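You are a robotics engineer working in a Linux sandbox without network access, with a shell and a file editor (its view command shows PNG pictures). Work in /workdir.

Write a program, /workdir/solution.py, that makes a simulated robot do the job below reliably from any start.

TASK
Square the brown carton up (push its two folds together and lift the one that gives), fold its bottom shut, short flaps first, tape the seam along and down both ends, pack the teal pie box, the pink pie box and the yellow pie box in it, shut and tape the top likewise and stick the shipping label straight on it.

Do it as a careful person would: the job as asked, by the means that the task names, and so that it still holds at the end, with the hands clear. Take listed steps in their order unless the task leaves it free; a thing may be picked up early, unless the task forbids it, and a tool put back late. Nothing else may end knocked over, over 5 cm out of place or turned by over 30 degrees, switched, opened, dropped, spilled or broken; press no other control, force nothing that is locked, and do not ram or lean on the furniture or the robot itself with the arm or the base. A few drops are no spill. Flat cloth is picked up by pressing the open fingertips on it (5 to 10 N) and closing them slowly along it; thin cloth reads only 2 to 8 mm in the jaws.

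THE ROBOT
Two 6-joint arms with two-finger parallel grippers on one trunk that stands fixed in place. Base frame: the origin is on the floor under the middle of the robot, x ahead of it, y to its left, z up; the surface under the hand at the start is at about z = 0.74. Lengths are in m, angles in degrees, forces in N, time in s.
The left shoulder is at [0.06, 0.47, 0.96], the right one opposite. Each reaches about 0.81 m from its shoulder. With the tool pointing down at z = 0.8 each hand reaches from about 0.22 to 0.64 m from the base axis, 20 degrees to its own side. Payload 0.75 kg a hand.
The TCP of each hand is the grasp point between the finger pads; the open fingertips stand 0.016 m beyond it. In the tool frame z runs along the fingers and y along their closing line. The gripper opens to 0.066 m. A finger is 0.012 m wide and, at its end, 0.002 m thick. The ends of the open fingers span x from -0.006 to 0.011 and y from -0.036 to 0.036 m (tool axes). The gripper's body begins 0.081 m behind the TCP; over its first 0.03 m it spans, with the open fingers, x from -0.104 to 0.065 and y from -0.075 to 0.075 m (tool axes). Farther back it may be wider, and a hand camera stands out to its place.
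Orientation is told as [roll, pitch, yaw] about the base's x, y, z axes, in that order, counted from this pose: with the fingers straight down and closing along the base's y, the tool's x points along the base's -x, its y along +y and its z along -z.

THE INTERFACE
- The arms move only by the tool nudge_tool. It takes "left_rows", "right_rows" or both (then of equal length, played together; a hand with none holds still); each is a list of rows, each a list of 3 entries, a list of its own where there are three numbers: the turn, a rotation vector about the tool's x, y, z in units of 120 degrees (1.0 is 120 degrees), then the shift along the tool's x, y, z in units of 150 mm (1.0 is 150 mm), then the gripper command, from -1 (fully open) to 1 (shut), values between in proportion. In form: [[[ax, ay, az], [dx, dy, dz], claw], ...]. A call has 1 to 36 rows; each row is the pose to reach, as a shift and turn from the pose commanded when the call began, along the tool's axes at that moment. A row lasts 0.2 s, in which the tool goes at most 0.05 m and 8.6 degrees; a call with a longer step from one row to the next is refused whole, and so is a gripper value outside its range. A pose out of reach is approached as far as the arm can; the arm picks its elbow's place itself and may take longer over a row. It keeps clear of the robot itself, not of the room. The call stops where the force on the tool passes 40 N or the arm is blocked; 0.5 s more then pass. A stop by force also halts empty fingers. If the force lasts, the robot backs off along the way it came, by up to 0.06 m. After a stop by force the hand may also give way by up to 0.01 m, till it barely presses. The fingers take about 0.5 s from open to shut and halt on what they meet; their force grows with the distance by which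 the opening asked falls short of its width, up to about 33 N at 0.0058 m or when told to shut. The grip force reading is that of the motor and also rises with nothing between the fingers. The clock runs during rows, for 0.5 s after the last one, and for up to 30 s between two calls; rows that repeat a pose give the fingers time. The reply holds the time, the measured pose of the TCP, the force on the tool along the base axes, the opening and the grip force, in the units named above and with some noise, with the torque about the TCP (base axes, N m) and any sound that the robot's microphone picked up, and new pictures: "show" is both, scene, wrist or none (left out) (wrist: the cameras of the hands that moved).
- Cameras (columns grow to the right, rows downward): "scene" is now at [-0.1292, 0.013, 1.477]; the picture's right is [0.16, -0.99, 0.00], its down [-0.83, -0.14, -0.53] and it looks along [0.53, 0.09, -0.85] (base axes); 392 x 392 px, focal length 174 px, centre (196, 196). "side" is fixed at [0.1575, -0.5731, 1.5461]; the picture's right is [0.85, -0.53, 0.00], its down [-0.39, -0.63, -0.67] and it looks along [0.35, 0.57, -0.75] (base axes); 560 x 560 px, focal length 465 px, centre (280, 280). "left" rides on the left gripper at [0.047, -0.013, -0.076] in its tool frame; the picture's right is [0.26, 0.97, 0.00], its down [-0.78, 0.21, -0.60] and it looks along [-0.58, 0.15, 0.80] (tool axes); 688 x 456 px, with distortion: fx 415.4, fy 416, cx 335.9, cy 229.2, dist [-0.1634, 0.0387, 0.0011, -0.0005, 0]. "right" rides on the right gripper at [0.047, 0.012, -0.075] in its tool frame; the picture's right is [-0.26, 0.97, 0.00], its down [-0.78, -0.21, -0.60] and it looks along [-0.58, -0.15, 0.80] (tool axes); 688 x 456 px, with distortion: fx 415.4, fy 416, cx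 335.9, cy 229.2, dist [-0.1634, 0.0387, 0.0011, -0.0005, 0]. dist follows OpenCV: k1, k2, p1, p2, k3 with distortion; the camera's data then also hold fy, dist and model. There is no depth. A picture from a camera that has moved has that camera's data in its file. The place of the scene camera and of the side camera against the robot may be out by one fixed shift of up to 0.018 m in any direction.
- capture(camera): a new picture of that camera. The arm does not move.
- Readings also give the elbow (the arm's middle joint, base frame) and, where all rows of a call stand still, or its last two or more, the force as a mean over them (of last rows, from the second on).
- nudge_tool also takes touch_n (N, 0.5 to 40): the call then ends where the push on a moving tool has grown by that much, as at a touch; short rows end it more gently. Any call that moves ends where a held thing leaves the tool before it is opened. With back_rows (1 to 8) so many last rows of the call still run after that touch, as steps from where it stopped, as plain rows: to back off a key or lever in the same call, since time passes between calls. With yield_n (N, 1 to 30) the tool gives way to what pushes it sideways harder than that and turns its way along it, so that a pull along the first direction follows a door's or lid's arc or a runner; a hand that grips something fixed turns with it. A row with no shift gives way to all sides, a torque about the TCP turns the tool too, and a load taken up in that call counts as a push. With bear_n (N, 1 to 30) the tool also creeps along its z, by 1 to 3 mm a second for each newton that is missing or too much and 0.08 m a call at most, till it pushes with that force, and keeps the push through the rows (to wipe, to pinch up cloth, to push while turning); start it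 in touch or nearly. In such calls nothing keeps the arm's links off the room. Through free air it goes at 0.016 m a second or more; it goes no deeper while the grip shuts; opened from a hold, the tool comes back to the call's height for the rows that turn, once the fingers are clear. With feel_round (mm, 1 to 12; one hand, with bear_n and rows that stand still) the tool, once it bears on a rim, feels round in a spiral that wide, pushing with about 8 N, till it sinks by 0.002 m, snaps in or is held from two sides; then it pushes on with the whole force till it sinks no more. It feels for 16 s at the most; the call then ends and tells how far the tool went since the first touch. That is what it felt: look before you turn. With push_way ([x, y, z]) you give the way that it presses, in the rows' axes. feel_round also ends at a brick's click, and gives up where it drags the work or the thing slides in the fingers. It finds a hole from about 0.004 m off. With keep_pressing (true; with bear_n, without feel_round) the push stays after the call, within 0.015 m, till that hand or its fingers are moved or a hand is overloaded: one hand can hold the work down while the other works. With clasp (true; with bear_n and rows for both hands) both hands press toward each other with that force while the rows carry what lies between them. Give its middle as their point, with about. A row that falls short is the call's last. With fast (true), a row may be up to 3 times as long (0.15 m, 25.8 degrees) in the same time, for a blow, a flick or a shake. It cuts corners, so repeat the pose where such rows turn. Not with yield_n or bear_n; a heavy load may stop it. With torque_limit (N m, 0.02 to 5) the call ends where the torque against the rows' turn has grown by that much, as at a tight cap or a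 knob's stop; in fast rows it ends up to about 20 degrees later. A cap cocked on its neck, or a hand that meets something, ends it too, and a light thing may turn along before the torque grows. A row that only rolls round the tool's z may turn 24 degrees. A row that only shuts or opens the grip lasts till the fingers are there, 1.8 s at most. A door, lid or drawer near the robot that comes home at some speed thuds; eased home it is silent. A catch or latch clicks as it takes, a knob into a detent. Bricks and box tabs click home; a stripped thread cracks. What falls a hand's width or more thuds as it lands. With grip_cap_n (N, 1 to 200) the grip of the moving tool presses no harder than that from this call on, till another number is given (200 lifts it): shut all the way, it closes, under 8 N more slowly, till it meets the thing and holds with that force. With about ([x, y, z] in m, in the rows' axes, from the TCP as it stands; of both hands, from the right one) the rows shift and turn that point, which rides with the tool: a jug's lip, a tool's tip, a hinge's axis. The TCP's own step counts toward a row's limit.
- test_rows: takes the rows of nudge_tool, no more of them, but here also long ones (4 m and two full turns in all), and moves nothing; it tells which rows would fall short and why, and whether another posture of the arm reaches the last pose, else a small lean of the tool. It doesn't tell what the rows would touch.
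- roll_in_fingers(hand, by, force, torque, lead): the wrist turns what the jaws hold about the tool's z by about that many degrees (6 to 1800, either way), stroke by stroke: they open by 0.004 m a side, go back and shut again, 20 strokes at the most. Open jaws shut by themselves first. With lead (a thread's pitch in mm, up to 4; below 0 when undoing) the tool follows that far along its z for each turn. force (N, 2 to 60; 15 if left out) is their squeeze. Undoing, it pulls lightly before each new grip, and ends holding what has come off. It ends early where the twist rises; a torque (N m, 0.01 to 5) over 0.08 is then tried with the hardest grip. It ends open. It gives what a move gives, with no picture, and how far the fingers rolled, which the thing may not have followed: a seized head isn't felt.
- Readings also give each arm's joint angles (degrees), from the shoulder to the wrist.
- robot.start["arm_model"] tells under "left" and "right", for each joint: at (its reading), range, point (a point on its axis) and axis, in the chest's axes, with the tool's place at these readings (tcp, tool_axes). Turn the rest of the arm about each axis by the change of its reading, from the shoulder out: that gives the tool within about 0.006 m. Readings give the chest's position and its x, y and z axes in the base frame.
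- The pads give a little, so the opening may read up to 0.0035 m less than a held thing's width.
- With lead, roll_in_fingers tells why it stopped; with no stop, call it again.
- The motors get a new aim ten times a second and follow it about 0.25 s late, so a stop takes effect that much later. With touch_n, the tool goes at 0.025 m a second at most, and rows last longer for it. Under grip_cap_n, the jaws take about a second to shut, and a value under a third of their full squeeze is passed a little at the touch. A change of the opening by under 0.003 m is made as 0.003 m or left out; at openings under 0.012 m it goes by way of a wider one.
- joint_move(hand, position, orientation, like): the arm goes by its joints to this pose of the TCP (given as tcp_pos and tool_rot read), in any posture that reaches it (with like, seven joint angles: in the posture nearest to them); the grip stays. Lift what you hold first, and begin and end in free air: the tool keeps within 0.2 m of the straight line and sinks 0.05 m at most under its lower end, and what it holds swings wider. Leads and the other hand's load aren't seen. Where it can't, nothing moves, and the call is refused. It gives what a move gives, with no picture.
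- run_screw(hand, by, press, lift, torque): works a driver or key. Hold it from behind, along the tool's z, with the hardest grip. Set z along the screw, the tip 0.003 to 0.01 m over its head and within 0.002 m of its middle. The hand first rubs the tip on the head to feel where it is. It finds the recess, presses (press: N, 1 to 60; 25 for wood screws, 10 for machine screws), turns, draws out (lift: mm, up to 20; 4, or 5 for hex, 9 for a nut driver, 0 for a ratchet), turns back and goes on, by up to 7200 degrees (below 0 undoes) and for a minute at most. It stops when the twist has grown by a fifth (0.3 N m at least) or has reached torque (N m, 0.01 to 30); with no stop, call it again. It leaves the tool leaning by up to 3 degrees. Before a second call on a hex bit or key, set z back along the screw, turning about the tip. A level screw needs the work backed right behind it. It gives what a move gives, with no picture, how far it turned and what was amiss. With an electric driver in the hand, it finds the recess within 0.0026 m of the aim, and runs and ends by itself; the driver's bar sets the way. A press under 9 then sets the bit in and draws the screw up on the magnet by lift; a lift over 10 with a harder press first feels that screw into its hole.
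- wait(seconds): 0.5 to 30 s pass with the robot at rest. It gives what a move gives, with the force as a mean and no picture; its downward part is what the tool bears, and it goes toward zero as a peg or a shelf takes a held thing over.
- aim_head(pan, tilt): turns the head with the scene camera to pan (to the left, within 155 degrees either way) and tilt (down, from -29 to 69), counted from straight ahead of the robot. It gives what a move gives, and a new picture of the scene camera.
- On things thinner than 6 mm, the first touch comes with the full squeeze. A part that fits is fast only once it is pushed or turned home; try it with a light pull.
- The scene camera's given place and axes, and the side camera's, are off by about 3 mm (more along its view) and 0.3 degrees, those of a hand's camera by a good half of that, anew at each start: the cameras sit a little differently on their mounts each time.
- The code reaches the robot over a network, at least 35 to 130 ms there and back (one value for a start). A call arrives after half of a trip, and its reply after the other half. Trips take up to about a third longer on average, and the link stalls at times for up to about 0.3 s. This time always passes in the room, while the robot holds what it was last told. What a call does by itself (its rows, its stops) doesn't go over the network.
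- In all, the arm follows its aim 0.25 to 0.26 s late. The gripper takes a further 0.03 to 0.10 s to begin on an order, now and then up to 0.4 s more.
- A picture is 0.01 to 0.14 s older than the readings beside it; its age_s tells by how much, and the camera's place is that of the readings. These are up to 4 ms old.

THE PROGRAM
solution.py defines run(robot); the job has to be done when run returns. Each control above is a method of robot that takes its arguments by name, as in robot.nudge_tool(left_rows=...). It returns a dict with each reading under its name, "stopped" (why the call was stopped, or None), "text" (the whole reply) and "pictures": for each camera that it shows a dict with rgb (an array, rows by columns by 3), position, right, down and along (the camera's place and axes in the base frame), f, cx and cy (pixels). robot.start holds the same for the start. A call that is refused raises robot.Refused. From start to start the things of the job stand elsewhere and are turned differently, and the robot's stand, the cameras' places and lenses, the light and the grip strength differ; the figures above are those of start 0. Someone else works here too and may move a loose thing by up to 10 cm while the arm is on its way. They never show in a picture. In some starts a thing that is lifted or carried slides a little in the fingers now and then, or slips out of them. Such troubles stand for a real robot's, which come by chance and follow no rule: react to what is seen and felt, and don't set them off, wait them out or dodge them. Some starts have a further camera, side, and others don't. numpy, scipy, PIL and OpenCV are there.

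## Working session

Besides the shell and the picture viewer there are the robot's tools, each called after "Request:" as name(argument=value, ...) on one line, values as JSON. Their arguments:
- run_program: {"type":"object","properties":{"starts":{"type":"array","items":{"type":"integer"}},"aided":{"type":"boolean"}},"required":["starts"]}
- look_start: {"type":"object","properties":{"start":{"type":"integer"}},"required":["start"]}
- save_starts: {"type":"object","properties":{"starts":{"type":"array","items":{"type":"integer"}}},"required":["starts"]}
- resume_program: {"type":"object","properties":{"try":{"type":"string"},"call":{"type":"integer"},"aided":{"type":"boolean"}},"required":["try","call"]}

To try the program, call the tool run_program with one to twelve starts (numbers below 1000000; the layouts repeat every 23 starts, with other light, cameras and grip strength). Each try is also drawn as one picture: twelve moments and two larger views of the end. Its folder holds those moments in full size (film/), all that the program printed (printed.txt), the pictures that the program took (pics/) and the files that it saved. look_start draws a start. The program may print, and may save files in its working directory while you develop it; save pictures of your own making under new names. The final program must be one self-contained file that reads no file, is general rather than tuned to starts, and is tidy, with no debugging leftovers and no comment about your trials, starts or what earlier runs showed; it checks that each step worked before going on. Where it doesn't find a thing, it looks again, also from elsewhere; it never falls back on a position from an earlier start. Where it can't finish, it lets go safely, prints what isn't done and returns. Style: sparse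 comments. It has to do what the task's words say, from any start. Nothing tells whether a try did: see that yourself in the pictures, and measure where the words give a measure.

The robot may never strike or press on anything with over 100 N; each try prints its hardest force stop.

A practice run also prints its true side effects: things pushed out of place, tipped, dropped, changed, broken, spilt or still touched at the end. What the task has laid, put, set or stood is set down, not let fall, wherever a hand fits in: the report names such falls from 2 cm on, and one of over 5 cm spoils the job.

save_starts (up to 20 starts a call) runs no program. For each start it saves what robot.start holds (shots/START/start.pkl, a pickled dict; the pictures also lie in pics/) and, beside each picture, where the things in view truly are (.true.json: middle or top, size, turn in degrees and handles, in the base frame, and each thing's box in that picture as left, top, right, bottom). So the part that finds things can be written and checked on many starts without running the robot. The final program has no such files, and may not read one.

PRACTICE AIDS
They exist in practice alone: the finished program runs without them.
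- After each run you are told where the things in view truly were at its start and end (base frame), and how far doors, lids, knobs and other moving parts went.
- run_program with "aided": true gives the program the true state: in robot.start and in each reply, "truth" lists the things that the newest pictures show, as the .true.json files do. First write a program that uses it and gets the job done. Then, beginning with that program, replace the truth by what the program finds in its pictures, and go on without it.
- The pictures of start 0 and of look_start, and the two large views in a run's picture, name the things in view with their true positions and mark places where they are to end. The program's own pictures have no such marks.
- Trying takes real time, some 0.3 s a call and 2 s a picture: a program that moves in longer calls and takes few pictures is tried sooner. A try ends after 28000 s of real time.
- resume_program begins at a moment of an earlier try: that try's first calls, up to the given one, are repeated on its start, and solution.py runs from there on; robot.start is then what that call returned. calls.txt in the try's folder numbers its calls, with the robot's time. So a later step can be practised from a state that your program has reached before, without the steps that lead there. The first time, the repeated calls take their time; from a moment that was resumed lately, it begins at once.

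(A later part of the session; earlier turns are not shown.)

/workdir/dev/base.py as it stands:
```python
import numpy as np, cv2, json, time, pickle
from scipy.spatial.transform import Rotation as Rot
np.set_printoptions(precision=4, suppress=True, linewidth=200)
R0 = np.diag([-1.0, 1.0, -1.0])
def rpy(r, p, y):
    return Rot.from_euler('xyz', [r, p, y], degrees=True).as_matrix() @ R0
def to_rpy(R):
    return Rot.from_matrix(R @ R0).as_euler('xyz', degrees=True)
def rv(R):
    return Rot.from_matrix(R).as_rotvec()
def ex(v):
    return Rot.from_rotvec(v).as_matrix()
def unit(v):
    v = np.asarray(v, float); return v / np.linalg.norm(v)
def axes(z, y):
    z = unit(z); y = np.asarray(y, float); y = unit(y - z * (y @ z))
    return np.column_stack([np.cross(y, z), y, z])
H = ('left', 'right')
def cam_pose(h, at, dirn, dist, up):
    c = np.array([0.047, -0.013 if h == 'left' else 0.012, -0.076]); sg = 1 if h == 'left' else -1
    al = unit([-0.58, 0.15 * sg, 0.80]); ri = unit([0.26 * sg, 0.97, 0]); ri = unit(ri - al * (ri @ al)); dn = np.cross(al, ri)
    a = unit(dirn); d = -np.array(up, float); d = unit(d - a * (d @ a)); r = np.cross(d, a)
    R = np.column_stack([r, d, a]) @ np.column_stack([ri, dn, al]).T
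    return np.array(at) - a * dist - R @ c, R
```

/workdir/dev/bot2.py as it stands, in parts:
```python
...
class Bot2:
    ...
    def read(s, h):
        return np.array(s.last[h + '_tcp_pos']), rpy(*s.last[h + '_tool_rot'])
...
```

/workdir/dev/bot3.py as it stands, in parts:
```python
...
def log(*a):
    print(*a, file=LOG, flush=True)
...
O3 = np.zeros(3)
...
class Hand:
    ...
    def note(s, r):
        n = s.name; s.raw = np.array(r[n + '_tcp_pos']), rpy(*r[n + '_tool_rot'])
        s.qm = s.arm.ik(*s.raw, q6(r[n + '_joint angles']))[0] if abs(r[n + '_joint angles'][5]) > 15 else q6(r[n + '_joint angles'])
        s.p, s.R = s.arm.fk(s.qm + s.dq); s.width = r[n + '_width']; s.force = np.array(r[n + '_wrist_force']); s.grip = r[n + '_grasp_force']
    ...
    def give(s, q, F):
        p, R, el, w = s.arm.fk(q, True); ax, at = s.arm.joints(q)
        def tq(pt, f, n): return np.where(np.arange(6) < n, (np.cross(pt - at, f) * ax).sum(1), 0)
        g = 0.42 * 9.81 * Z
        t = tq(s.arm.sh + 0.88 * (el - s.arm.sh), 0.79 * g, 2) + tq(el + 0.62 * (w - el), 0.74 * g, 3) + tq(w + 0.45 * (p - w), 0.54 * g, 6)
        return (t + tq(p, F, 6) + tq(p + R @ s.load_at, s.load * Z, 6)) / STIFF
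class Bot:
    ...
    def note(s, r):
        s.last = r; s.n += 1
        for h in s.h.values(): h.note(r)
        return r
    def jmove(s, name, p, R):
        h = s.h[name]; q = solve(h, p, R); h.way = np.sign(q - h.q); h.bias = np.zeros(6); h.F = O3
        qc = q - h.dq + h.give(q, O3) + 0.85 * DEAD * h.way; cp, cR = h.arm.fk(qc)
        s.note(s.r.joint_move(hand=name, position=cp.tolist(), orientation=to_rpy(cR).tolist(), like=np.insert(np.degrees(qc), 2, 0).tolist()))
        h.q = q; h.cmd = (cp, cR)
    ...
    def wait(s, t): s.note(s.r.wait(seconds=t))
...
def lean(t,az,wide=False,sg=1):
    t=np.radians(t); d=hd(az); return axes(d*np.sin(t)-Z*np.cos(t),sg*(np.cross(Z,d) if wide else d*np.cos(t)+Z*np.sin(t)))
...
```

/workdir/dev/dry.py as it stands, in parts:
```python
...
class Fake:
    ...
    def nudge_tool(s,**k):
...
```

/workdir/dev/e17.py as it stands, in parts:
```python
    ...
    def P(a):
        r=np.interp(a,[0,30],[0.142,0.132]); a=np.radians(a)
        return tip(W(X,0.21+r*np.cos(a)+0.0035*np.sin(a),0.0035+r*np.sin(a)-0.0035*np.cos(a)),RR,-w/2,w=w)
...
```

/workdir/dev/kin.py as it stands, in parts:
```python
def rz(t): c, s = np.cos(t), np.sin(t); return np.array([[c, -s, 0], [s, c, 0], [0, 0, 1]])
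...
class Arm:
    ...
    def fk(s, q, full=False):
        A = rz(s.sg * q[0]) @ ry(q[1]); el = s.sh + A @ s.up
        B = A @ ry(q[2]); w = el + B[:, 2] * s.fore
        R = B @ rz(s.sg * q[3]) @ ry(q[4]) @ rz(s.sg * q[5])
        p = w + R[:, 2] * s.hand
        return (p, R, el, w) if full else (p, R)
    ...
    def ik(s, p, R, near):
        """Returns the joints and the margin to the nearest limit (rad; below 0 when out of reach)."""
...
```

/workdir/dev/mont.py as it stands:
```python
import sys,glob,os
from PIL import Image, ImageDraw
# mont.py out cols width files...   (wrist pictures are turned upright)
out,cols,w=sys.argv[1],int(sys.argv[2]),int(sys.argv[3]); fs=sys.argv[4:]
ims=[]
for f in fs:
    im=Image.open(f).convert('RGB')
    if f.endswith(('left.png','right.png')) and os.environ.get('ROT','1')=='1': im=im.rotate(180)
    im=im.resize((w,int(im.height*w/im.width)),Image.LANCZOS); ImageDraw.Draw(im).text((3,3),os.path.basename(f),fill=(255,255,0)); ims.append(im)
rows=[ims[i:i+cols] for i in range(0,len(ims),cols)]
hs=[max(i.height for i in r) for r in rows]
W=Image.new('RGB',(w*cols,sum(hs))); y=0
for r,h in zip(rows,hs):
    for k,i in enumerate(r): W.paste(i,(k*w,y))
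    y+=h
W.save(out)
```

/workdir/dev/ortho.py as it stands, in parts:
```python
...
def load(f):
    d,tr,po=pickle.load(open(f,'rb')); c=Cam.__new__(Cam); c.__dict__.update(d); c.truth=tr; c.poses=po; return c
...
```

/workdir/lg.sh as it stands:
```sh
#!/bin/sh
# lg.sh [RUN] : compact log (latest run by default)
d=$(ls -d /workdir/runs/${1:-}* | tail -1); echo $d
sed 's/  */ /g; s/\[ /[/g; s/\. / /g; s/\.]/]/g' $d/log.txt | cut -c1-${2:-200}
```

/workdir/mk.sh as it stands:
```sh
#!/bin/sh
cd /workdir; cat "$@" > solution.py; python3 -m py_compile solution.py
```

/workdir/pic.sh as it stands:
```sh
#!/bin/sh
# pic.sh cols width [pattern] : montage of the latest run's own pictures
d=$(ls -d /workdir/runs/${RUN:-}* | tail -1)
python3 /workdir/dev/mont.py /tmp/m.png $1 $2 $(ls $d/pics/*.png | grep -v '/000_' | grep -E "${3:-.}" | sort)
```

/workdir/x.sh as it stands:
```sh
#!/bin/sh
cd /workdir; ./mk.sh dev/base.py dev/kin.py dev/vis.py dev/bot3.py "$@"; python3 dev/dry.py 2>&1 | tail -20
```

Request:
run_program(starts=[22], aided=true)

```text
start 22: the program ran to its end; ended at 24 s after 21 calls; force stops 0; side effects: order carton right bottom is still touched; order carton front bottom is still touched; picture: runs/023_start22/film.png
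truly, at the start (base frame, m): brown carton middle [0.465, -0.065, 0.742], turned -90.0 degrees; pie box middle [0.43, 0.125, 0.762], turned 0.0 degrees; brown carton inside top [0.42, -0.065, 0.818], turned -90.0 degrees; pie box middle [0.43, 0.205, 0.762], turned 0.0 degrees; pie box middle [0.43, 0.285, 0.762], turned 0.0 degrees; shipping label middle [0.62, 0.16, 0.815], turned -90.0 degrees; order tray middle [0.43, 0.205, 0.745], turned -90.0 degrees; brown carton left bottom flap middle [0.38, -0.035, 0.748], turned to 0.0 degrees (shut 90.0, open 0.0); brown carton front bottom flap middle [0.376, -0.065, 0.742], turned to 0.0 degrees (shut 90.0, open 0.0); brown carton back bottom flap middle [0.376, -0.215, 0.751], turned to 0.0 degrees (shut 90.0, open 0.0); brown carton left wall middle [0.465, -0.035, 0.748], turned to 2.0 degrees (shut 90.0, open 0.0); brown carton right bottom flap middle [0.38, -0.245, 0.744], turned to -0.0 degrees (shut 90.0, open 0.0); brown carton back wall middle [0.465, -0.215, 0.751], turned to 178.0 degrees (shut 90.0, open 0.0); brown carton right wall middle [0.465, -0.245, 0.744], turned to 2.0 degrees (shut 90.0, open 0.0); label feeder middle [0.646, 0.16, 0.777], turned -90.0 degrees; brown carton left top flap middle [0.55, -0.035, 0.748], turned to 0.0 degrees (shut 90.0, open 0.0)
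truly, at the end (base frame, m): brown carton middle [0.466, -0.066, 0.742], turned -90.0 degrees; pie box middle [0.43, 0.125, 0.762], turned 0.0 degrees; brown carton inside top [0.422, -0.066, 0.819], turned -90.0 degrees; pie box middle [0.43, 0.205, 0.762], turned 0.0 degrees; pie box middle [0.43, 0.285, 0.762], turned 0.0 degrees; shipping label middle [0.62, 0.16, 0.815], turned -90.0 degrees; brown carton front bottom flap middle [0.378, -0.067, 0.742], turned to -0.1 degrees (shut 90.0, open 0.0); brown carton right bottom flap middle [0.382, -0.212, 0.807], turned to 1.5 degrees (shut 90.0, open 0.0); brown carton back bottom flap middle [0.378, -0.147, 0.872], turned to 0.0 degrees (shut 90.0, open 0.0); brown carton right wall middle [0.467, -0.213, 0.806], turned to 57.7 degrees (shut 90.0, open 0.0); brown carton back wall middle [0.467, -0.146, 0.872], turned to 122.3 degrees (shut 90.0, open 0.0); brown carton left bottom flap middle [0.381, 0.0, 0.808], turned to 0.4 degrees (shut 90.0, open 0.0); brown carton right top flap middle [0.552, -0.213, 0.806], turned to -0.0 degrees (shut 90.0, open 0.0); brown carton left wall middle [0.466, 0.0, 0.808], turned to 57.7 degrees (shut 90.0, open 0.0); brown carton back top flap middle [0.556, -0.146, 0.872], turned to 0.0 degrees (shut 90.0, open 0.0); brown carton front top flap middle [0.555, -0.066, 0.742], turned to 0.0 degrees (shut 90.0, open 0.0)
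truly, parts that move: brown carton left bottom flap turns from 90 (shut) to 0 (open) degrees: 0 at the start, 0 to 0.4 on the way, 0.4 at the end; brown carton front bottom flap turns from 90 (shut) to 0 (open) degrees: 0 at the start, -0.1 to 0 on the way, -0.1 at the end; brown carton back bottom flap turns from 90 (shut) to 0 (open) degrees: 0 at the start, 0 to 0 on the way, 0 at the end; brown carton left wall turns from 90 (shut) to 0 (open) degrees: 2 at the start, 2 to 57.7 on the way, 57.7 at the end; brown carton right bottom flap turns from 90 (shut) to 0 (open) degrees: -0 at the start, -0 to 1.5 on the way, 1.5 at the end; brown carton back wall turns from 90 (shut) to 0 (open) degrees: 178 at the start, 122.3 to 178 on the way, 122.3 at the end; brown carton right wall turns from 90 (shut) to 0 (open) degrees: 2 at the start, 2 to 57.7 on the way, 57.7 at the end; brown carton left top flap turns from 90 (shut) to 0 (open) degrees: 0 at the start, 0 to 0 on the way, 0 at the end
```

```bash
cd /workdir; ./lg.sh "" 200 | sed 's/[a-z][bt]f=-\?[01] //g'; ./pic.sh 2 688 left
```

```text
/workdir/runs/023_start22
a tip [330.6 -89 750 ] F [0 2 -5] w 0.0
 bw=178 lw=2 rw=2 [0.465, -0.065, 0.742] -90.0 0
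b tip [341.2 -92.6 754.1] F [-4 13 5] w 0.0
 bw=178 lw=2 rw=2 [0.465, -0.065, 0.742] -90.0 0
c tip [343.1 -94.1 752.2] F [-4 14 6] w 0.0
 bw=178 lw=2 rw=2 [0.466, -0.066, 0.742] -90.0 0
press tip [343.4 -93.3 744.8] F [-1 -0 18] w 0.0
 bw=178 lw=2 rw=2 [0.466, -0.066, 0.742] -90.0 0
under tip [343.4 -93.3 744.7] F [-2 -0 17] w 0.0
 bw=178 lw=2 rw=2 [0.466, -0.066, 0.742] -90.0 0
10 tip [343.4 -93.3 744.7] F [-1 -0 19] w 0.0
 bw=170 lw=10 [0.466, -0.066, 0.742] -90.0 0
20 tip [343.4 -93.3 744.7] F [-2 0 18] w 0.0
 bw=161 lw=19 [0.466, -0.066, 0.742] -90.0 0
30 tip [343.4 -93.3 744.7] F [-1 -0 18] w 0.0
 bw=150 lw=30 [0.466, -0.066, 0.742] -90.0 0
40 tip [343.4 -93.3 744.7] F [-2 -0 18] w 0.0
 bw=142 lw=38 [0.466, -0.066, 0.742] -90.0 0
50 tip [343.4 -93.3 744.7] F [-2 0 18] w 0.0
 bw=132 lw=48 [0.466, -0.066, 0.742] -90.0 0
60 tip [343.5 -93.3 744.7] F [-1 0 18] w 0.0
 bw=122 lw=58 [0.466, -0.066, 0.742] -90.0 0
```

View /tmp/m.png

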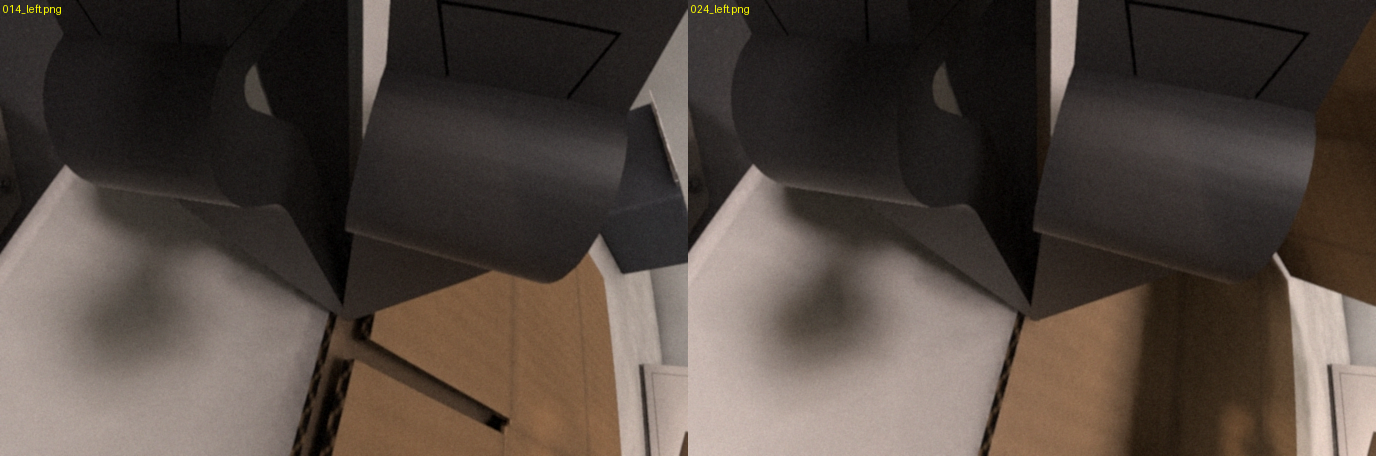

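```bash
cd /workdir
cat > dev/e18.py <<'E'
def run(robot):
    b = Bot(robot); rng=np.random.default_rng(1); D=[]
    for k,(pl,RL,pr,RR) in enumerate([([0.36,-0.09,0.86],lean(48,-3,sg=-1),[0.42,-0.33,0.88],lean(45,90,sg=1)),([0.36,0.25,0.95],lean(0,0,True),[0.52,-0.15,0.95],lean(10,30,True))]):
        b.jmove('left',pl,RL); b.jmove('right',pr,RR)
        q0={a:b.h[a].arm.ik(*b.h[a].cmd,b.h[a].q)[0] for a in H}
        for i in range(26):
            args={}; qc={}
            for a in H:
                h=b.h[a]; qc[a]=q0[a]+np.radians(rng.uniform(-1,1,6)*[1,2,2,1.5,1.5,1.5]); p,R=h.arm.fk(qc[a]); cp,cR=h.cmd
                n=[1,3][i%2]
                args[a+'_rows']=[[(np.degrees(rv(cR.T@R))/120*j/(n+1)).tolist(),(cR.T@(p-cp)/0.15*j/(n+1)).tolist(),-1] for j in range(1,n+2)]; h.cmd=(p,R)
            b.note(robot.nudge_tool(**args)); q1={a:b.h[a].qm.copy() for a in H}
            if i%4==0: b.wait(1)
            D.append((k,{a:(qc[a],q1[a],b.h[a].qm.copy(),b.h[a].give(qc[a],O3)) for a in H}))
    pickle.dump(D,open('D.pkl','wb'))
E
./x.sh dev/e18.py
```

```text
UNREACH left [0.36, -0.09, 0.86] [-48.   0.  87.] -0.0834450667215112
```

Request:
run_program(starts=[22,5])

```text
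start 22: the program ran to its end; ended at 95 s after 70 calls; force stops 0; side effects: none; picture: runs/024_start22/film.png
truly, at the start (base frame, m): brown carton middle [0.465, -0.065, 0.742], turned -90.0 degrees; pie box middle [0.43, 0.125, 0.762], turned 0.0 degrees; brown carton inside top [0.42, -0.065, 0.818], turned -90.0 degrees; pie box middle [0.43, 0.205, 0.762], turned 0.0 degrees; pie box middle [0.43, 0.285, 0.762], turned 0.0 degrees; shipping label middle [0.62, 0.16, 0.815], turned -90.0 degrees; order tray middle [0.43, 0.205, 0.745], turned -90.0 degrees; brown carton left bottom flap middle [0.38, -0.035, 0.748], turned to 0.0 degrees (shut 90.0, open 0.0); brown carton front bottom flap middle [0.376, -0.065, 0.742], turned to 0.0 degrees (shut 90.0, open 0.0); brown carton back bottom flap middle [0.376, -0.215, 0.751], turned to 0.0 degrees (shut 90.0, open 0.0); brown carton left wall middle [0.465, -0.035, 0.748], turned to 2.0 degrees (shut 90.0, open 0.0); brown carton right bottom flap middle [0.38, -0.245, 0.744], turned to -0.0 degrees (shut 90.0, open 0.0); brown carton back wall middle [0.465, -0.215, 0.751], turned to 178.0 degrees (shut 90.0, open 0.0); brown carton right wall middle [0.465, -0.245, 0.744], turned to 2.0 degrees (shut 90.0, open 0.0); label feeder middle [0.646, 0.16, 0.777], turned -90.0 degrees; brown carton left top flap middle [0.55, -0.035, 0.748], turned to 0.0 degrees (shut 90.0, open 0.0)
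truly, at the end (base frame, m): brown carton middle [0.465, -0.065, 0.742], turned -90.0 degrees; pie box middle [0.43, 0.125, 0.762], turned 0.0 degrees; brown carton inside top [0.42, -0.065, 0.818], turned -90.0 degrees; pie box middle [0.43, 0.205, 0.762], turned 0.0 degrees; pie box middle [0.43, 0.285, 0.762], turned 0.0 degrees; shipping label middle [0.62, 0.16, 0.815], turned -90.0 degrees; brown carton back top flap middle [0.554, -0.215, 0.751], turned to 0.0 degrees (shut 90.0, open 0.0); brown carton back wall middle [0.465, -0.215, 0.751], turned to 178.0 degrees (shut 90.0, open 0.0); order tray middle [0.43, 0.205, 0.745], turned -90.0 degrees; brown carton right top flap middle [0.55, -0.245, 0.744], turned to -0.0 degrees (shut 90.0, open 0.0); brown carton front top flap middle [0.554, -0.065, 0.742], turned to 0.0 degrees (shut 90.0, open 0.0); brown carton right wall middle [0.465, -0.245, 0.744], turned to 2.0 degrees (shut 90.0, open 0.0); brown carton left top flap middle [0.55, -0.035, 0.748], turned to 0.0 degrees (shut 90.0, open 0.0); brown carton left wall middle [0.465, -0.035, 0.748], turned to 2.0 degrees (shut 90.0, open 0.0); brown carton back bottom flap middle [0.376, -0.215, 0.751], turned to 0.0 degrees (shut 90.0, open 0.0); brown carton right bottom flap middle [0.38, -0.245, 0.744], turned to -0.0 degrees (shut 90.0, open 0.0)
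truly, parts that move: brown carton left bottom flap turns from 90 (shut) to 0 (open) degrees: 0 at the start, 0 to 0 on the way, 0 at the end; brown carton front bottom flap turns from 90 (shut) to 0 (open) degrees: 0 at the start, 0 to 0 on the way, 0 at the end; brown carton back bottom flap turns from 90 (shut) to 0 (open) degrees: 0 at the start, 0 to 0 on the way, 0 at the end; brown carton left wall turns from 90 (shut) to 0 (open) degrees: 2 at the start, 2 to 2 on the way, 2 at the end; brown carton right bottom flap turns from 90 (shut) to 0 (open) degrees: -0 at the start, -0 to -0 on the way, -0 at the end; brown carton back wall turns from 90 (shut) to 0 (open) degrees: 178 at the start, 178 to 178 on the way, 178 at the end; brown carton right wall turns from 90 (shut) to 0 (open) degrees: 2 at the start, 2 to 2 on the way, 2 at the end; brown carton left top flap turns from 90 (shut) to 0 (open) degrees: 0 at the start, 0 to 0 on the way, 0 at the end

start 5: the program crashed; ended at 0 s after 1 calls; force stops 0; side effects: none; picture: runs/024_start5/film.png
truly, at the start (base frame, m): brown carton middle [0.471, -0.101, 0.742], turned -105.0 degrees; pie box middle [0.438, 0.197, 0.762], turned 1.0 degrees; brown carton inside top [0.427, -0.089, 0.818], turned -105.0 degrees; pie box middle [0.436, 0.277, 0.762], turned 1.0 degrees; pie box middle [0.435, 0.357, 0.762], turned 1.0 degrees; shipping label middle [0.654, 0.136, 0.815], turned -79.0 degrees; brown carton left bottom flap middle [0.396, -0.05, 0.748], turned to 0.0 degrees (shut 90.0, open 0.0); brown carton front bottom flap middle [0.385, -0.078, 0.742], turned to 0.0 degrees (shut 90.0, open 0.0); brown carton left wall middle [0.478, -0.072, 0.748], turned to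 2.0 degrees (shut 90.0, open 0.0); brown carton back bottom flap middle [0.346, -0.223, 0.751], turned to 0.0 degrees (shut 90.0, open 0.0); order tray middle [0.436, 0.277, 0.745], turned -89.0 degrees; brown carton back wall middle [0.432, -0.246, 0.751], turned to 178.0 degrees (shut 90.0, open 0.0); brown carton left top flap middle [0.56, -0.093, 0.748], turned to 0.0 degrees (shut 90.0, open 0.0); brown carton front top flap middle [0.556, -0.124, 0.742], turned to 0.0 degrees (shut 90.0, open 0.0); brown carton back top flap middle [0.518, -0.268, 0.751], turned to 0.0 degrees (shut 90.0, open 0.0); label feeder middle [0.68, 0.141, 0.777], turned -79.0 degrees
truly, at the end (base frame, m): brown carton middle [0.471, -0.101, 0.742], turned -105.0 degrees; pie box middle [0.438, 0.197, 0.762], turned 1.0 degrees; brown carton inside top [0.427, -0.089, 0.818], turned -105.0 degrees; pie box middle [0.436, 0.277, 0.762], turned 1.0 degrees; pie box middle [0.435, 0.357, 0.762], turned 1.0 degrees; shipping label middle [0.654, 0.136, 0.815], turned -79.0 degrees; brown carton left bottom flap middle [0.396, -0.05, 0.748], turned to 0.0 degrees (shut 90.0, open 0.0); brown carton front bottom flap middle [0.385, -0.078, 0.742], turned to 0.0 degrees (shut 90.0, open 0.0); brown carton left wall middle [0.478, -0.072, 0.748], turned to 2.0 degrees (shut 90.0, open 0.0); brown carton back bottom flap middle [0.346, -0.223, 0.751], turned to 0.0 degrees (shut 90.0, open 0.0); order tray middle [0.436, 0.277, 0.745], turned -89.0 degrees; brown carton back wall middle [0.432, -0.246, 0.751], turned to 178.0 degrees (shut 90.0, open 0.0); brown carton left top flap middle [0.56, -0.093, 0.748], turned to 0.0 degrees (shut 90.0, open 0.0); brown carton front top flap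 middle [0.556, -0.124, 0.742], turned to 0.0 degrees (shut 90.0, open 0.0); brown carton back top flap middle [0.518, -0.268, 0.751], turned to 0.0 degrees (shut 90.0, open 0.0); label feeder middle [0.68, 0.141, 0.777], turned -79.0 degrees
truly, parts that move: brown carton left bottom flap turns from 90 (shut) to 0 (open) degrees: 0 at the start, 0 to 0 on the way, 0 at the end; brown carton front bottom flap turns from 90 (shut) to 0 (open) degrees: 0 at the start, 0 to 0 on the way, 0 at the end; brown carton left wall turns from 90 (shut) to 0 (open) degrees: 2 at the start, 2 to 2 on the way, 2 at the end; brown carton back bottom flap turns from 90 (shut) to 0 (open) degrees: 0 at the start, 0 to 0 on the way, 0 at the end; brown carton back wall turns from 90 (shut) to 0 (open) degrees: 178 at the start, 178 to 178 on the way, 178 at the end; brown carton left top flap turns from 90 (shut) to 0 (open) degrees: 0 at the start, 0 to 0 on the way, 0 at the end; brown carton front top flap turns from 90 (shut) to 0 (open) degrees: 0 at the start, 0 to 0 on the way, 0 at the end; brown carton back top flap turns from 90 (shut) to 0 (open) degrees: 0 at the start, 0 to 0 on the way, 0 at the end
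Traceback (most recent call last):
  File "solution.py", line 240, in run
    b.jmove('left',pl,RL); b.jmove('right',pr,RR)
    ~~~~~~~^^^^^^^^^^^^^^
  File "solution.py", line 129, in jmove
    s.note(s.r.joint_move(hand=name, position=cp.tolist(), orientation=to_rpy(cR).tolist(), like=np.insert(np.degrees(qc), 2, 0).tolist()))
           ~~~~~~~~~~~~~~^^^^^^^^^^^^^^^^^^^^^^^^^^^^^^^^^^^^^^^^^^^^^^^^^^^^^^^^^^^^^^^^^^^^^^^^^^^^^^^^^^^^^^^^^^^^^^^^^^^^^^^^^^^^^^^^^
Refused: it found no way there; nothing moved
```

```bash
cd /workdir; cat > dev/id4.py <<'E'
import pickle,numpy as np,sys
from scipy.optimize import least_squares
np.set_printoptions(precision=2,suppress=True,linewidth=200)
D=pickle.load(open(sys.argv[1],'rb'))
for k in (0,1):
  for a in ('left','right'):
    S=[d[a] for kk,d in D if kk==k]; qc,q1,q2,g=[np.degrees([s[i] for s in S]) for i in range(4)]
    out=[]
    for j in range(6):
        def res(x):
            c=qc[1:,j]-g[1:,j]-x[0]; return np.clip(q2[:-1,j],c-x[1],c+x[1])-q1[1:,j]
        r=least_squares(res,[0,0.3]); out.append((r.x[0],r.x[1],r.fun.std(),abs(r.fun).max(),abs(q2-q1)[::4,j].max(),g[:,j].mean()))
    o=np.array(out); print(k,a,'q',qc.mean(0).round()); 
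    for n,v in zip(('off','D','rms','max','late','give'),o.T): print('   ',n,v)
    if k==1 and a=='right':
        for j in (1,2): print(np.c_[q1[1:,j]-q2[:-1,j],(qc-g-q1)[1:,j]].T)
E
python3 dev/id4.py runs/024_start22/D.pkl
```

```text
0 left q [ 75.  56.  48. -51.  64. 179.]
    off [ -0.    -0.08  -0.03 190.24 336.47 -52.49]
    D [  0.12   0.93   0.28 370.38 226.48 232.55]
    rms [0.06 0.16 0.27 0.57 0.89 0.66]
    max [0.12 0.38 0.63 1.67 1.87 2.  ]
    late [0.05 0.15 0.13 0.14 0.16 0.22]
    give [ 0.   -1.42 -0.43 -0.26 -0.02 -0.  ]
0 right q [ -1.  15. 118.  56.  61. -32.]
    off [-0.02  0.03 -0.1   0.03  0.04 -0.09]
    D [0.15 0.67 0.36 0.16 0.12 0.2 ]
    rms [0.1  0.09 0.12 0.17 0.15 0.22]
    max [0.22 0.22 0.29 0.38 0.32 0.41]
    late [0.06 0.04 0.14 0.15 0.06 0.14]
    give [ 0.   -0.81 -0.32  0.2   0.12  0.  ]
1 left q [ 37.   4. 105.   1.  69.  34.]
    off [ 0.01 -0.04 -0.06 -0.    0.02  0.03]
    D [0.14 0.6  0.56 0.18 0.22 0.16]
    rms [0.13 0.08 0.14 0.13 0.15 0.19]
    max [0.26 0.17 0.32 0.26 0.3  0.4 ]
    late [0.04 0.04 0.12 0.06 0.19 0.12]
    give [ 0.   -0.74 -0.41  0.   -0.01 -0.  ]
1 right q [34. 36. 57.  0. 77.  8.]
    off [ 0.01 -0.13  0.06 -0.02 -0.03  0.07]
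    D [0.17 0.99 0.36 0.19 0.16 0.22]
    rms [0.07 0.09 0.28 0.11 0.22 0.14]
    max [0.17 0.23 0.62 0.24 0.5  0.34]
    late [0.02 0.08 0.31 0.04 0.5  0.21]
    give [ 0.   -1.24 -0.44  0.   -0.06  0.  ]
[[ 0.32 -0.08  0.01  0.03  1.09  0.05 -0.42 -0.27 -0.13 -0.05  1.02  0.41  0.2  -1.59  0.06 -0.02  0.02  1.07 -0.   -1.21  0.97  0.27 -0.44 -1.02  0.  ]
 [ 0.85 -0.42  0.54  0.34  0.83  0.   -1.03 -1.05 -0.19 -0.13  0.96  0.73  0.32 -1.07  0.93 -0.46 -0.08  0.95 -0.83 -1.36  0.87  0.78 -1.11 -1.12  0.7 ]]
[[ 1.69  0.16 -0.73 -0.09 -0.56 -0.09  0.87  1.02 -0.78 -1.42 -0.53 -0.05  2.14 -1.59  0.41  1.3  -0.84  1.52 -2.34 -1.3   1.11  0.75  0.21  0.04  0.87]
 [ 0.48 -0.93 -0.66 -0.32 -0.09  0.11  0.55  0.65 -0.4  -0.55  0.06  0.53  0.9   0.13  0.16  0.03 -0.15  0.04 -0.57  0.13  0.3   0.55  0.57  0.37  0.28]]
```

```bash
cd /workdir; cat > dev/e18.py <<'E'
def run(robot):
    b = Bot(robot); rng=np.random.default_rng(1); D=[]
    for k,(pl,RL,pr,RR) in enumerate([([0.34,-0.05,0.86],lean(48,-25,sg=-1),[0.42,-0.33,0.88],lean(45,90,sg=1)),([0.30,0.35,0.95],lean(0,0,True),[0.52,-0.15,0.95],lean(10,30,True)),([0.60,0.2,0.95],lean(70,-30,True),[0.3,-0.2,0.95],lean(70,70,True))]):
        b.jmove('left',pl,RL); b.jmove('right',pr,RR)
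        q0={a:b.h[a].arm.ik(*b.h[a].cmd,b.h[a].q)[0] for a in H}
        for i in range(20):
            args={}; qc={}
            for a in H:
                h=b.h[a]; qc[a]=q0[a]+np.radians(rng.uniform(-1,1,6)*[1,2,2,1.5,1.5,1.5]); p,R=h.arm.fk(qc[a]); cp,cR=h.cmd
                n=2
                args[a+'_rows']=[[(np.degrees(rv(cR.T@R))/120*j/(n+1)).tolist(),(cR.T@(p-cp)/0.15*j/(n+1)).tolist(),-1] for j in range(1,n+2)]; h.cmd=(p,R)
            b.note(robot.nudge_tool(**args)); q1={a:b.h[a].qm.copy() for a in H}
            b.wait(0.5); q2={a:b.h[a].qm.copy() for a in H}; b.wait(2)
            D.append((k,{a:(qc[a],q1[a],q2[a],b.h[a].qm.copy(),b.h[a].give(qc[a],O3)) for a in H}))
    pickle.dump(D,open('D.pkl','wb'))
E
./x.sh dev/e18.py
cat > dev/id4.py <<'E'
import pickle,numpy as np,sys
from scipy.optimize import least_squares
np.set_printoptions(precision=2,suppress=True,linewidth=200)
D=pickle.load(open(sys.argv[1],'rb'))
for k in (0,1,2):
  for a in ('left','right'):
    S=[d[a] for kk,d in D if kk==k]; qc,q1,qh,q2,g=[np.degrees([s[i] for s in S]) for i in range(5)]
    out=[]
    for j in range(6):
        def res(x):
            c=qc[1:,j]-g[1:,j]-x[0]; return np.clip(q2[:-1,j],c-x[1],c+x[1])-q2[1:,j]
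        r=least_squares(res,[0,0.3]); out.append((r.x[0],r.x[1],r.fun.std(),(q2-q1)[:,j].std(),(q2-qh)[:,j].std(),g[:,j].mean()))
    o=np.array(out); print(k,a[0],*['%s %s'%(n,v) for n,v in zip(('off','D','rms','late','later','give'),o.T)])
E
```

```text
(no output)
```

Request:
run_program(starts=[5], aided=true)

```text
start 5: the program crashed; ended at 210 s after 126 calls; force stops 0; side effects: none; picture: runs/025_start5/film.png
truly, at the start (base frame, m): brown carton middle [0.471, -0.101, 0.742], turned -105.0 degrees; pie box middle [0.438, 0.197, 0.762], turned 1.0 degrees; brown carton inside top [0.427, -0.089, 0.818], turned -105.0 degrees; pie box middle [0.436, 0.277, 0.762], turned 1.0 degrees; pie box middle [0.435, 0.357, 0.762], turned 1.0 degrees; shipping label middle [0.654, 0.136, 0.815], turned -79.0 degrees; brown carton left bottom flap middle [0.396, -0.05, 0.748], turned to 0.0 degrees (shut 90.0, open 0.0); brown carton front bottom flap middle [0.385, -0.078, 0.742], turned to 0.0 degrees (shut 90.0, open 0.0); brown carton left wall middle [0.478, -0.072, 0.748], turned to 2.0 degrees (shut 90.0, open 0.0); brown carton back bottom flap middle [0.346, -0.223, 0.751], turned to 0.0 degrees (shut 90.0, open 0.0); order tray middle [0.436, 0.277, 0.745], turned -89.0 degrees; brown carton back wall middle [0.432, -0.246, 0.751], turned to 178.0 degrees (shut 90.0, open 0.0); brown carton left top flap middle [0.56, -0.093, 0.748], turned to 0.0 degrees (shut 90.0, open 0.0); brown carton front top flap middle [0.556, -0.124, 0.742], turned to 0.0 degrees (shut 90.0, open 0.0); brown carton back top flap middle [0.518, -0.268, 0.751], turned to 0.0 degrees (shut 90.0, open 0.0); label feeder middle [0.68, 0.141, 0.777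], turned -79.0 degrees
truly, at the end (base frame, m): pie box middle [0.438, 0.197, 0.762], turned 1.0 degrees; brown carton inside top [0.427, -0.089, 0.818], turned -105.0 degrees; pie box middle [0.436, 0.277, 0.762], turned 1.0 degrees; pie box middle [0.435, 0.357, 0.762], turned 1.0 degrees; shipping label middle [0.654, 0.136, 0.815], turned -79.0 degrees; brown carton front top flap middle [0.556, -0.124, 0.742], turned to 0.0 degrees (shut 90.0, open 0.0); brown carton left top flap middle [0.56, -0.093, 0.748], turned to 0.0 degrees (shut 90.0, open 0.0); brown carton left wall middle [0.478, -0.072, 0.748], turned to 2.0 degrees (shut 90.0, open 0.0); label feeder middle [0.68, 0.141, 0.777], turned -79.0 degrees; brown carton back top flap middle [0.518, -0.268, 0.751], turned to 0.0 degrees (shut 90.0, open 0.0); brown carton back wall middle [0.432, -0.246, 0.751], turned to 178.0 degrees (shut 90.0, open 0.0); brown carton left bottom flap middle [0.396, -0.05, 0.748], turned to 0.0 degrees (shut 90.0, open 0.0); brown carton front bottom flap middle [0.385, -0.078, 0.742], turned to 0.0 degrees (shut 90.0, open 0.0); brown carton back bottom flap middle [0.346, -0.223, 0.751], turned to 0.0 degrees (shut 90.0, open 0.0); order tray middle [0.436, 0.277, 0.745], turned -89.0 degrees; leaflet middle [0.834, -0.227, 0.873], turned -88.0 degrees
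truly, parts that move: brown carton left bottom flap turns from 90 (shut) to 0 (open) degrees: 0 at the start, 0 to 0 on the way, 0 at the end; brown carton front bottom flap turns from 90 (shut) to 0 (open) degrees: 0 at the start, 0 to 0 on the way, 0 at the end; brown carton left wall turns from 90 (shut) to 0 (open) degrees: 2 at the start, 2 to 2 on the way, 2 at the end; brown carton back bottom flap turns from 90 (shut) to 0 (open) degrees: 0 at the start, 0 to 0 on the way, 0 at the end; brown carton back wall turns from 90 (shut) to 0 (open) degrees: 178 at the start, 178 to 178 on the way, 178 at the end; brown carton left top flap turns from 90 (shut) to 0 (open) degrees: 0 at the start, 0 to 0 on the way, 0 at the end; brown carton front top flap turns from 90 (shut) to 0 (open) degrees: 0 at the start, 0 to 0 on the way, 0 at the end; brown carton back top flap turns from 90 (shut) to 0 (open) degrees: 0 at the start, 0 to 0 on the way, 0 at the end
Traceback (most recent call last):
  File "solution.py", line 240, in run
    b.jmove('left',pl,RL); b.jmove('right',pr,RR)
                           ~~~~~~~^^^^^^^^^^^^^^^
  File "solution.py", line 129, in jmove
    s.note(s.r.joint_move(hand=name, position=cp.tolist(), orientation=to_rpy(cR).tolist(), like=np.insert(np.degrees(qc), 2, 0).tolist()))
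           ~~~~~~~~~~~~~~^^^^^^^^^^^^^^^^^^^^^^^^^^^^^^^^^^^^^^^^^^^^^^^^^^^^^^^^^^^^^^^^^^^^^^^^^^^^^^^^^^^^^^^^^^^^^^^^^^^^^^^^^^^^^^^^^
Refused: it found no way there; nothing moved
```

```bash
cd /workdir; python3 dev/id4.py runs/025_start5/D.pkl | sed 's/  */ /g; s/0\././g'
```

```text
Traceback (most recent call last):
  File "/workdir/dev/id4.py", line 4, in <module>
    D=pickle.load(open(sys.argv[1],'rb'))
                  ~~~~^^^^^^^^^^^^^^^^^^
FileNotFoundError: [Errno 2] No such file or directory: 'runs/025_start5/D.pkl'
```

```bash
cd /workdir; python3 - <<'E'
s=open('dev/e18.py').read()
s=s.replace("[0.3,-0.2,0.95],lean(70,70,True)","[0.42,-0.2,0.95],lean(70,70,True)").replace("        b.jmove('left',pl,RL); b.jmove('right',pr,RR)\n","        try: b.jmove('left',pl,RL); b.jmove('right',pr,RR)\n        except robot.Refused: log('refused',k); continue\n")
s+='''    if not hasattr(robot,'test_rows'): return
    b.jmove('left',[0.45,0.45,1.05],lean(0,0,True)); b.jmove('right',[0.42,-0.12,1.0],lean(30,45,True)); h=b.R; P=[]
    while len(P)<500:
        R=lean(rng.uniform(0,85),rng.uniform(-30,120),True)@rz(rng.uniform(-1.8,1.8)); w=rng.uniform([0.0,-0.4,0.8],[0.3,0.1,1.05]); p=w+R[:,2]*0.2
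        q,m=h.arm.ik(p,R,h.q)
        if m<0.1: continue
        cp,cR=h.cmd
        P.append((p,R,q,robot.test_rows(right_rows=[[(np.degrees(rv(cR.T@R))/120).tolist(),(cR.T@(p-cp)/0.15).tolist(),1]])['text']))
    pickle.dump(P,open('P.pkl','wb'))
'''
open('dev/e18.py','w').write(s)
E
./x.sh dev/e18.py
```

```text
(no output)
```

Request:
run_program(starts=[5], aided=true)

```text
start 5: the program ran to its end; ended at 363 s after 688 calls; force stops 0; side effects: none; picture: runs/026_start5/film.png
truly, at the start (base frame, m): brown carton middle [0.471, -0.101, 0.742], turned -105.0 degrees; pie box middle [0.438, 0.197, 0.762], turned 1.0 degrees; brown carton inside top [0.427, -0.089, 0.818], turned -105.0 degrees; pie box middle [0.436, 0.277, 0.762], turned 1.0 degrees; pie box middle [0.435, 0.357, 0.762], turned 1.0 degrees; shipping label middle [0.654, 0.136, 0.815], turned -79.0 degrees; brown carton left bottom flap middle [0.396, -0.05, 0.748], turned to 0.0 degrees (shut 90.0, open 0.0); brown carton front bottom flap middle [0.385, -0.078, 0.742], turned to 0.0 degrees (shut 90.0, open 0.0); brown carton left wall middle [0.478, -0.072, 0.748], turned to 2.0 degrees (shut 90.0, open 0.0); brown carton back bottom flap middle [0.346, -0.223, 0.751], turned to 0.0 degrees (shut 90.0, open 0.0); order tray middle [0.436, 0.277, 0.745], turned -89.0 degrees; brown carton back wall middle [0.432, -0.246, 0.751], turned to 178.0 degrees (shut 90.0, open 0.0); brown carton left top flap middle [0.56, -0.093, 0.748], turned to 0.0 degrees (shut 90.0, open 0.0); brown carton front top flap middle [0.556, -0.124, 0.742], turned to 0.0 degrees (shut 90.0, open 0.0); brown carton back top flap middle [0.518, -0.268, 0.751], turned to 0.0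 degrees (shut 90.0, open 0.0); label feeder middle [0.68, 0.141, 0.777], turned -79.0 degrees
truly, at the end (base frame, m): pie box middle [0.438, 0.197, 0.762], turned 1.0 degrees; brown carton inside top [0.427, -0.089, 0.818], turned -105.0 degrees; pie box middle [0.436, 0.277, 0.762], turned 1.0 degrees; pie box middle [0.435, 0.357, 0.762], turned 1.0 degrees; shipping label middle [0.654, 0.136, 0.815], turned -79.0 degrees; brown carton left bottom flap middle [0.396, -0.05, 0.748], turned to 0.0 degrees (shut 90.0, open 0.0); brown carton left wall middle [0.478, -0.072, 0.748], turned to 2.0 degrees (shut 90.0, open 0.0); brown carton front bottom flap middle [0.385, -0.078, 0.742], turned to 0.0 degrees (shut 90.0, open 0.0); brown carton back bottom flap middle [0.346, -0.223, 0.751], turned to 0.0 degrees (shut 90.0, open 0.0); brown carton back wall middle [0.432, -0.246, 0.751], turned to 178.0 degrees (shut 90.0, open 0.0); brown carton left top flap middle [0.56, -0.093, 0.748], turned to 0.0 degrees (shut 90.0, open 0.0); brown carton front top flap middle [0.556, -0.124, 0.742], turned to 0.0 degrees (shut 90.0, open 0.0); brown carton back top flap middle [0.518, -0.268, 0.751], turned to 0.0 degrees (shut 90.0, open 0.0); order tray middle [0.436, 0.277, 0.745], turned -89.0 degrees; label feeder middle [0.68, 0.141, 0.777], turned -79.0 degrees; red tape gun middle [0.52, -0.477, 0.773], turned -10.0 degrees
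truly, parts that move: brown carton left bottom flap turns from 90 (shut) to 0 (open) degrees: 0 at the start, 0 to 0 on the way, 0 at the end; brown carton front bottom flap turns from 90 (shut) to 0 (open) degrees: 0 at the start, 0 to 0 on the way, 0 at the end; brown carton left wall turns from 90 (shut) to 0 (open) degrees: 2 at the start, 2 to 2 on the way, 2 at the end; brown carton back bottom flap turns from 90 (shut) to 0 (open) degrees: 0 at the start, 0 to 0 on the way, 0 at the end; brown carton back wall turns from 90 (shut) to 0 (open) degrees: 178 at the start, 178 to 178 on the way, 178 at the end; brown carton left top flap turns from 90 (shut) to 0 (open) degrees: 0 at the start, 0 to 0 on the way, 0 at the end; brown carton front top flap turns from 90 (shut) to 0 (open) degrees: 0 at the start, 0 to 0 on the way, 0 at the end; brown carton back top flap turns from 90 (shut) to 0 (open) degrees: 0 at the start, 0 to 0 on the way, 0 at the end
```

```bash
cd /workdir; ./lg.sh; python3 dev/id4.py runs/026_start5/D.pkl | sed 's/  */ /g; s/0\././g'; python3 - <<'E'
import pickle,re,collections
P=pickle.load(open('/workdir/runs/026_start5/P.pkl','rb'))
print(collections.Counter(re.sub(r'-?[\d.]+','#',p[3])[:150] for p in P).most_common(8))
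E
```

```text
/workdir/runs/026_start5
0 l off [-.02 -.01 -.03 -.13 .03 -.15] D [.15 .85 .44 .11 .17 .17] rms [.08 .05 .14 .32 .16 .33] late [.03 .03 .06 .12 .04 .08] later [. .01 .01 .01 .02 .02] give [ . -1.2 -.39 -.18 -.02 . ]
0 r off [ .01 -.07 .01 .02 -. -.1 ] D [.19 .68 .41 .13 .14 .1 ] rms [.07 .07 .13 .13 .14 .19] late [.03 .05 .05 .09 .07 .1 ] later [. . . . . .] give [ . -.8 -.32 .2 .12 -. ]
1 l off [-.03 -.11 -.09 .06 .1 -.02] D [.11 .48 .43 .21 .25 .12] rms [.09 .11 .13 .14 .1 .14] late [.08 .03 .04 .09 .05 .1 ] later [. . . . . .] give [ . -.42 -.4 . -.01 -. ]
1 r off [-.03 -.11 .04 -.06 -.09 -.04] D [.17 .82 .42 .17 .14 .09] rms [.06 .15 .3 .1 .23 .15] late [.01 .06 .07 .03 .08 .03] later [. .02 .04 . .04 . ] give [ . -1.24 -.44 . -.06 . ]
2 l off [-.07 -.11 -.06 -.05 .06 .1 ] D [.14 .83 .44 .1 .14 .19] rms [.05 .06 .1 .41 .15 .41] late [.03 .01 .04 .23 .07 .17] later [. . .01 .01 . .01] give [ . -1.06 -.4 .03 -.29 . ]
2 r off [ .06 -.03 -.02 .18 .03 -.16] D [.21 .62 .46 .17 .22 .03] rms [.08 .13 .13 .21 .13 .2 ] late [.03 .06 .03 .08 .07 .09] later [. . . . . .01] give [ . -.72 -.33 .19 -.22 -. ]
[("right hand would fall short: row # (row #: the arm would meet the robot's body; short by # m and # degrees; no clear posture reaches the last pose fro", 249), ('every row is in reach', 150), ('right hand would fall short: row # (row #: joint # at its end (# is at the shoulder); short by # m and # degrees; another posture of the arm reaches t', 46), ('right hand would fall short: row # (row #: joint # at its end (# is at the shoulder); short by # m and # degrees; no clear posture reaches the last po', 23), ("right hand would fall short: row # (row #: the arm can't take that pose from this posture; short by # m and # degrees; another posture of the arm reac", 17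), ("right hand would fall short: row # (row #: the arm can't take that pose from this posture; short by # m and # degrees; no clear posture reaches the la", 13), ("right hand would fall short: row # (row #: the arm would meet the robot's body; short by # m and # degrees; another posture of the arm reaches the las", 2)]
```

```bash
cd /workdir; cat > dev/body.py <<'E'
exec(open('/workdir/dev/base.py').read()+open('/workdir/dev/kin.py').read())
P=pickle.load(open('/workdir/runs/026_start5/P.pkl','rb')); arm=Arm(pickle.load(open('/workdir/shots/5/start.pkl','rb'))['arm_model']['right'])
S=[(p,R,q,'body' in t) for p,R,q,t in P if 'body' in t or 'every' in t]
def box(x,y,z): return np.array([[a,b,c] for a in x for b in y for c in z])/1000
G=np.r_[box([-22,22],[-76,76],[-72,-96]),box([35,58],[-12,35],[-68,-90]),box([-120,-40],[-24,24],[-95,-135]),box([-5,5],[-35,35],[17]),box([-28,28],[-60,60],[-45])]
def sd(X,x0,z0):
    d=np.stack([X[...,0]-x0,X[...,2]-z0],-1); return np.linalg.norm(np.maximum(d,0),axis=-1)+np.minimum(d.max(-1),0)
A=np.array([p+G@R.T for p,R,q,c in S]); y=np.array([s[3] for s in S])
Wp=np.array([np.r_[np.linspace(arm.fk(q,True)[2],p-0.2*R[:,2],12),np.linspace(p-0.2*R[:,2],p-0.1*R[:,2],4)] for p,R,q,c in S])
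res=[]
for x0 in np.arange(0.12,0.23,0.005):
  for z0 in np.arange(0.80,0.95,0.005):
    a=sd(A,x0,z0).min(1); w=sd(Wp,x0,z0).min(1)
    for m in np.arange(0,0.05,0.005):
      for r in np.arange(0.02,0.09,0.005):
        res.append((((np.minimum(a-m,w-r)<0)!=y).sum(),x0,z0,m,r))
res.sort(); print(len(S),y.sum()); print(np.array(res[:8]))
_,x0,z0,m,r=res[0]; a=sd(A,x0,z0).min(1)-m; w=sd(Wp,x0,z0).min(1)-r
for i in np.where((np.minimum(a,w)<0)!=y)[0][:14]: print(y[i],a[i].round(3),w[i].round(3),Wp[i,11].round(3),S[i][0].round(3),np.degrees(S[i][2]).round())
E
python3 dev/body.py
```

```text
401 251
[[10.     0.16   0.82   0.02   0.04 ]
 [10.     0.16   0.82   0.02   0.045]
 [10.     0.16   0.82   0.02   0.05 ]
 [10.     0.16   0.82   0.02   0.055]
 [10.     0.165  0.825  0.015  0.035]
 [10.     0.165  0.825  0.015  0.04 ]
 [10.     0.165  0.825  0.015  0.045]
 [11.     0.14   0.805  0.04   0.065]]
True 0.006 0.068 [ 0.212 -0.307  1.007] [ 0.235 -0.311  0.808] [ 47.   0. 147. -11.  29. 118.]
False -0.004 0.09 [0.047 0.086 1.028] [0.007 0.204 0.871] [  91.   50.   56.   17.   39. -116.]
False -0.011 0.085 [ 0.294 -0.249  0.866] [ 0.276 -0.184  0.678] [  43.   40.  124. -111.  -19.    6.]
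True 0.002 0.059 [ 0.145 -0.063  0.998] [0.222 0.022 0.834] [ 78.  28. 104. -46.  24.  43.]
True 0.007 0.078 [0.126 0.029 1.03 ] [ 0.2   -0.002  0.847] [ 82.  38.  77. -24.  73.  60.]
False -0.011 0.031 [ 0.231 -0.29   0.817] [ 0.239 -0.242  0.623] [ 46.  48. 135. -29. -16.  36.]
False -0.006 0.026 [ 0.222 -0.006  0.865] [0.242 0.045 0.673] [71. 56. 80. -1. 29. 79.]
True 0.005 0.053 [ 0.009 -0.355  0.968] [ 0.171 -0.393  0.858] [114.  -0. 167. -47.  65. 164.]
False -0.003 0.059 [ 0.237 -0.237  0.964] [ 0.238 -0.124  0.799] [ 53.  18. 133. -90. -20.  59.]
False -0.005 0.058 [0.049 0.002 0.945] [-0.046  0.169  0.891] [ 91.  42.  89. 127.  35. -71.]
```

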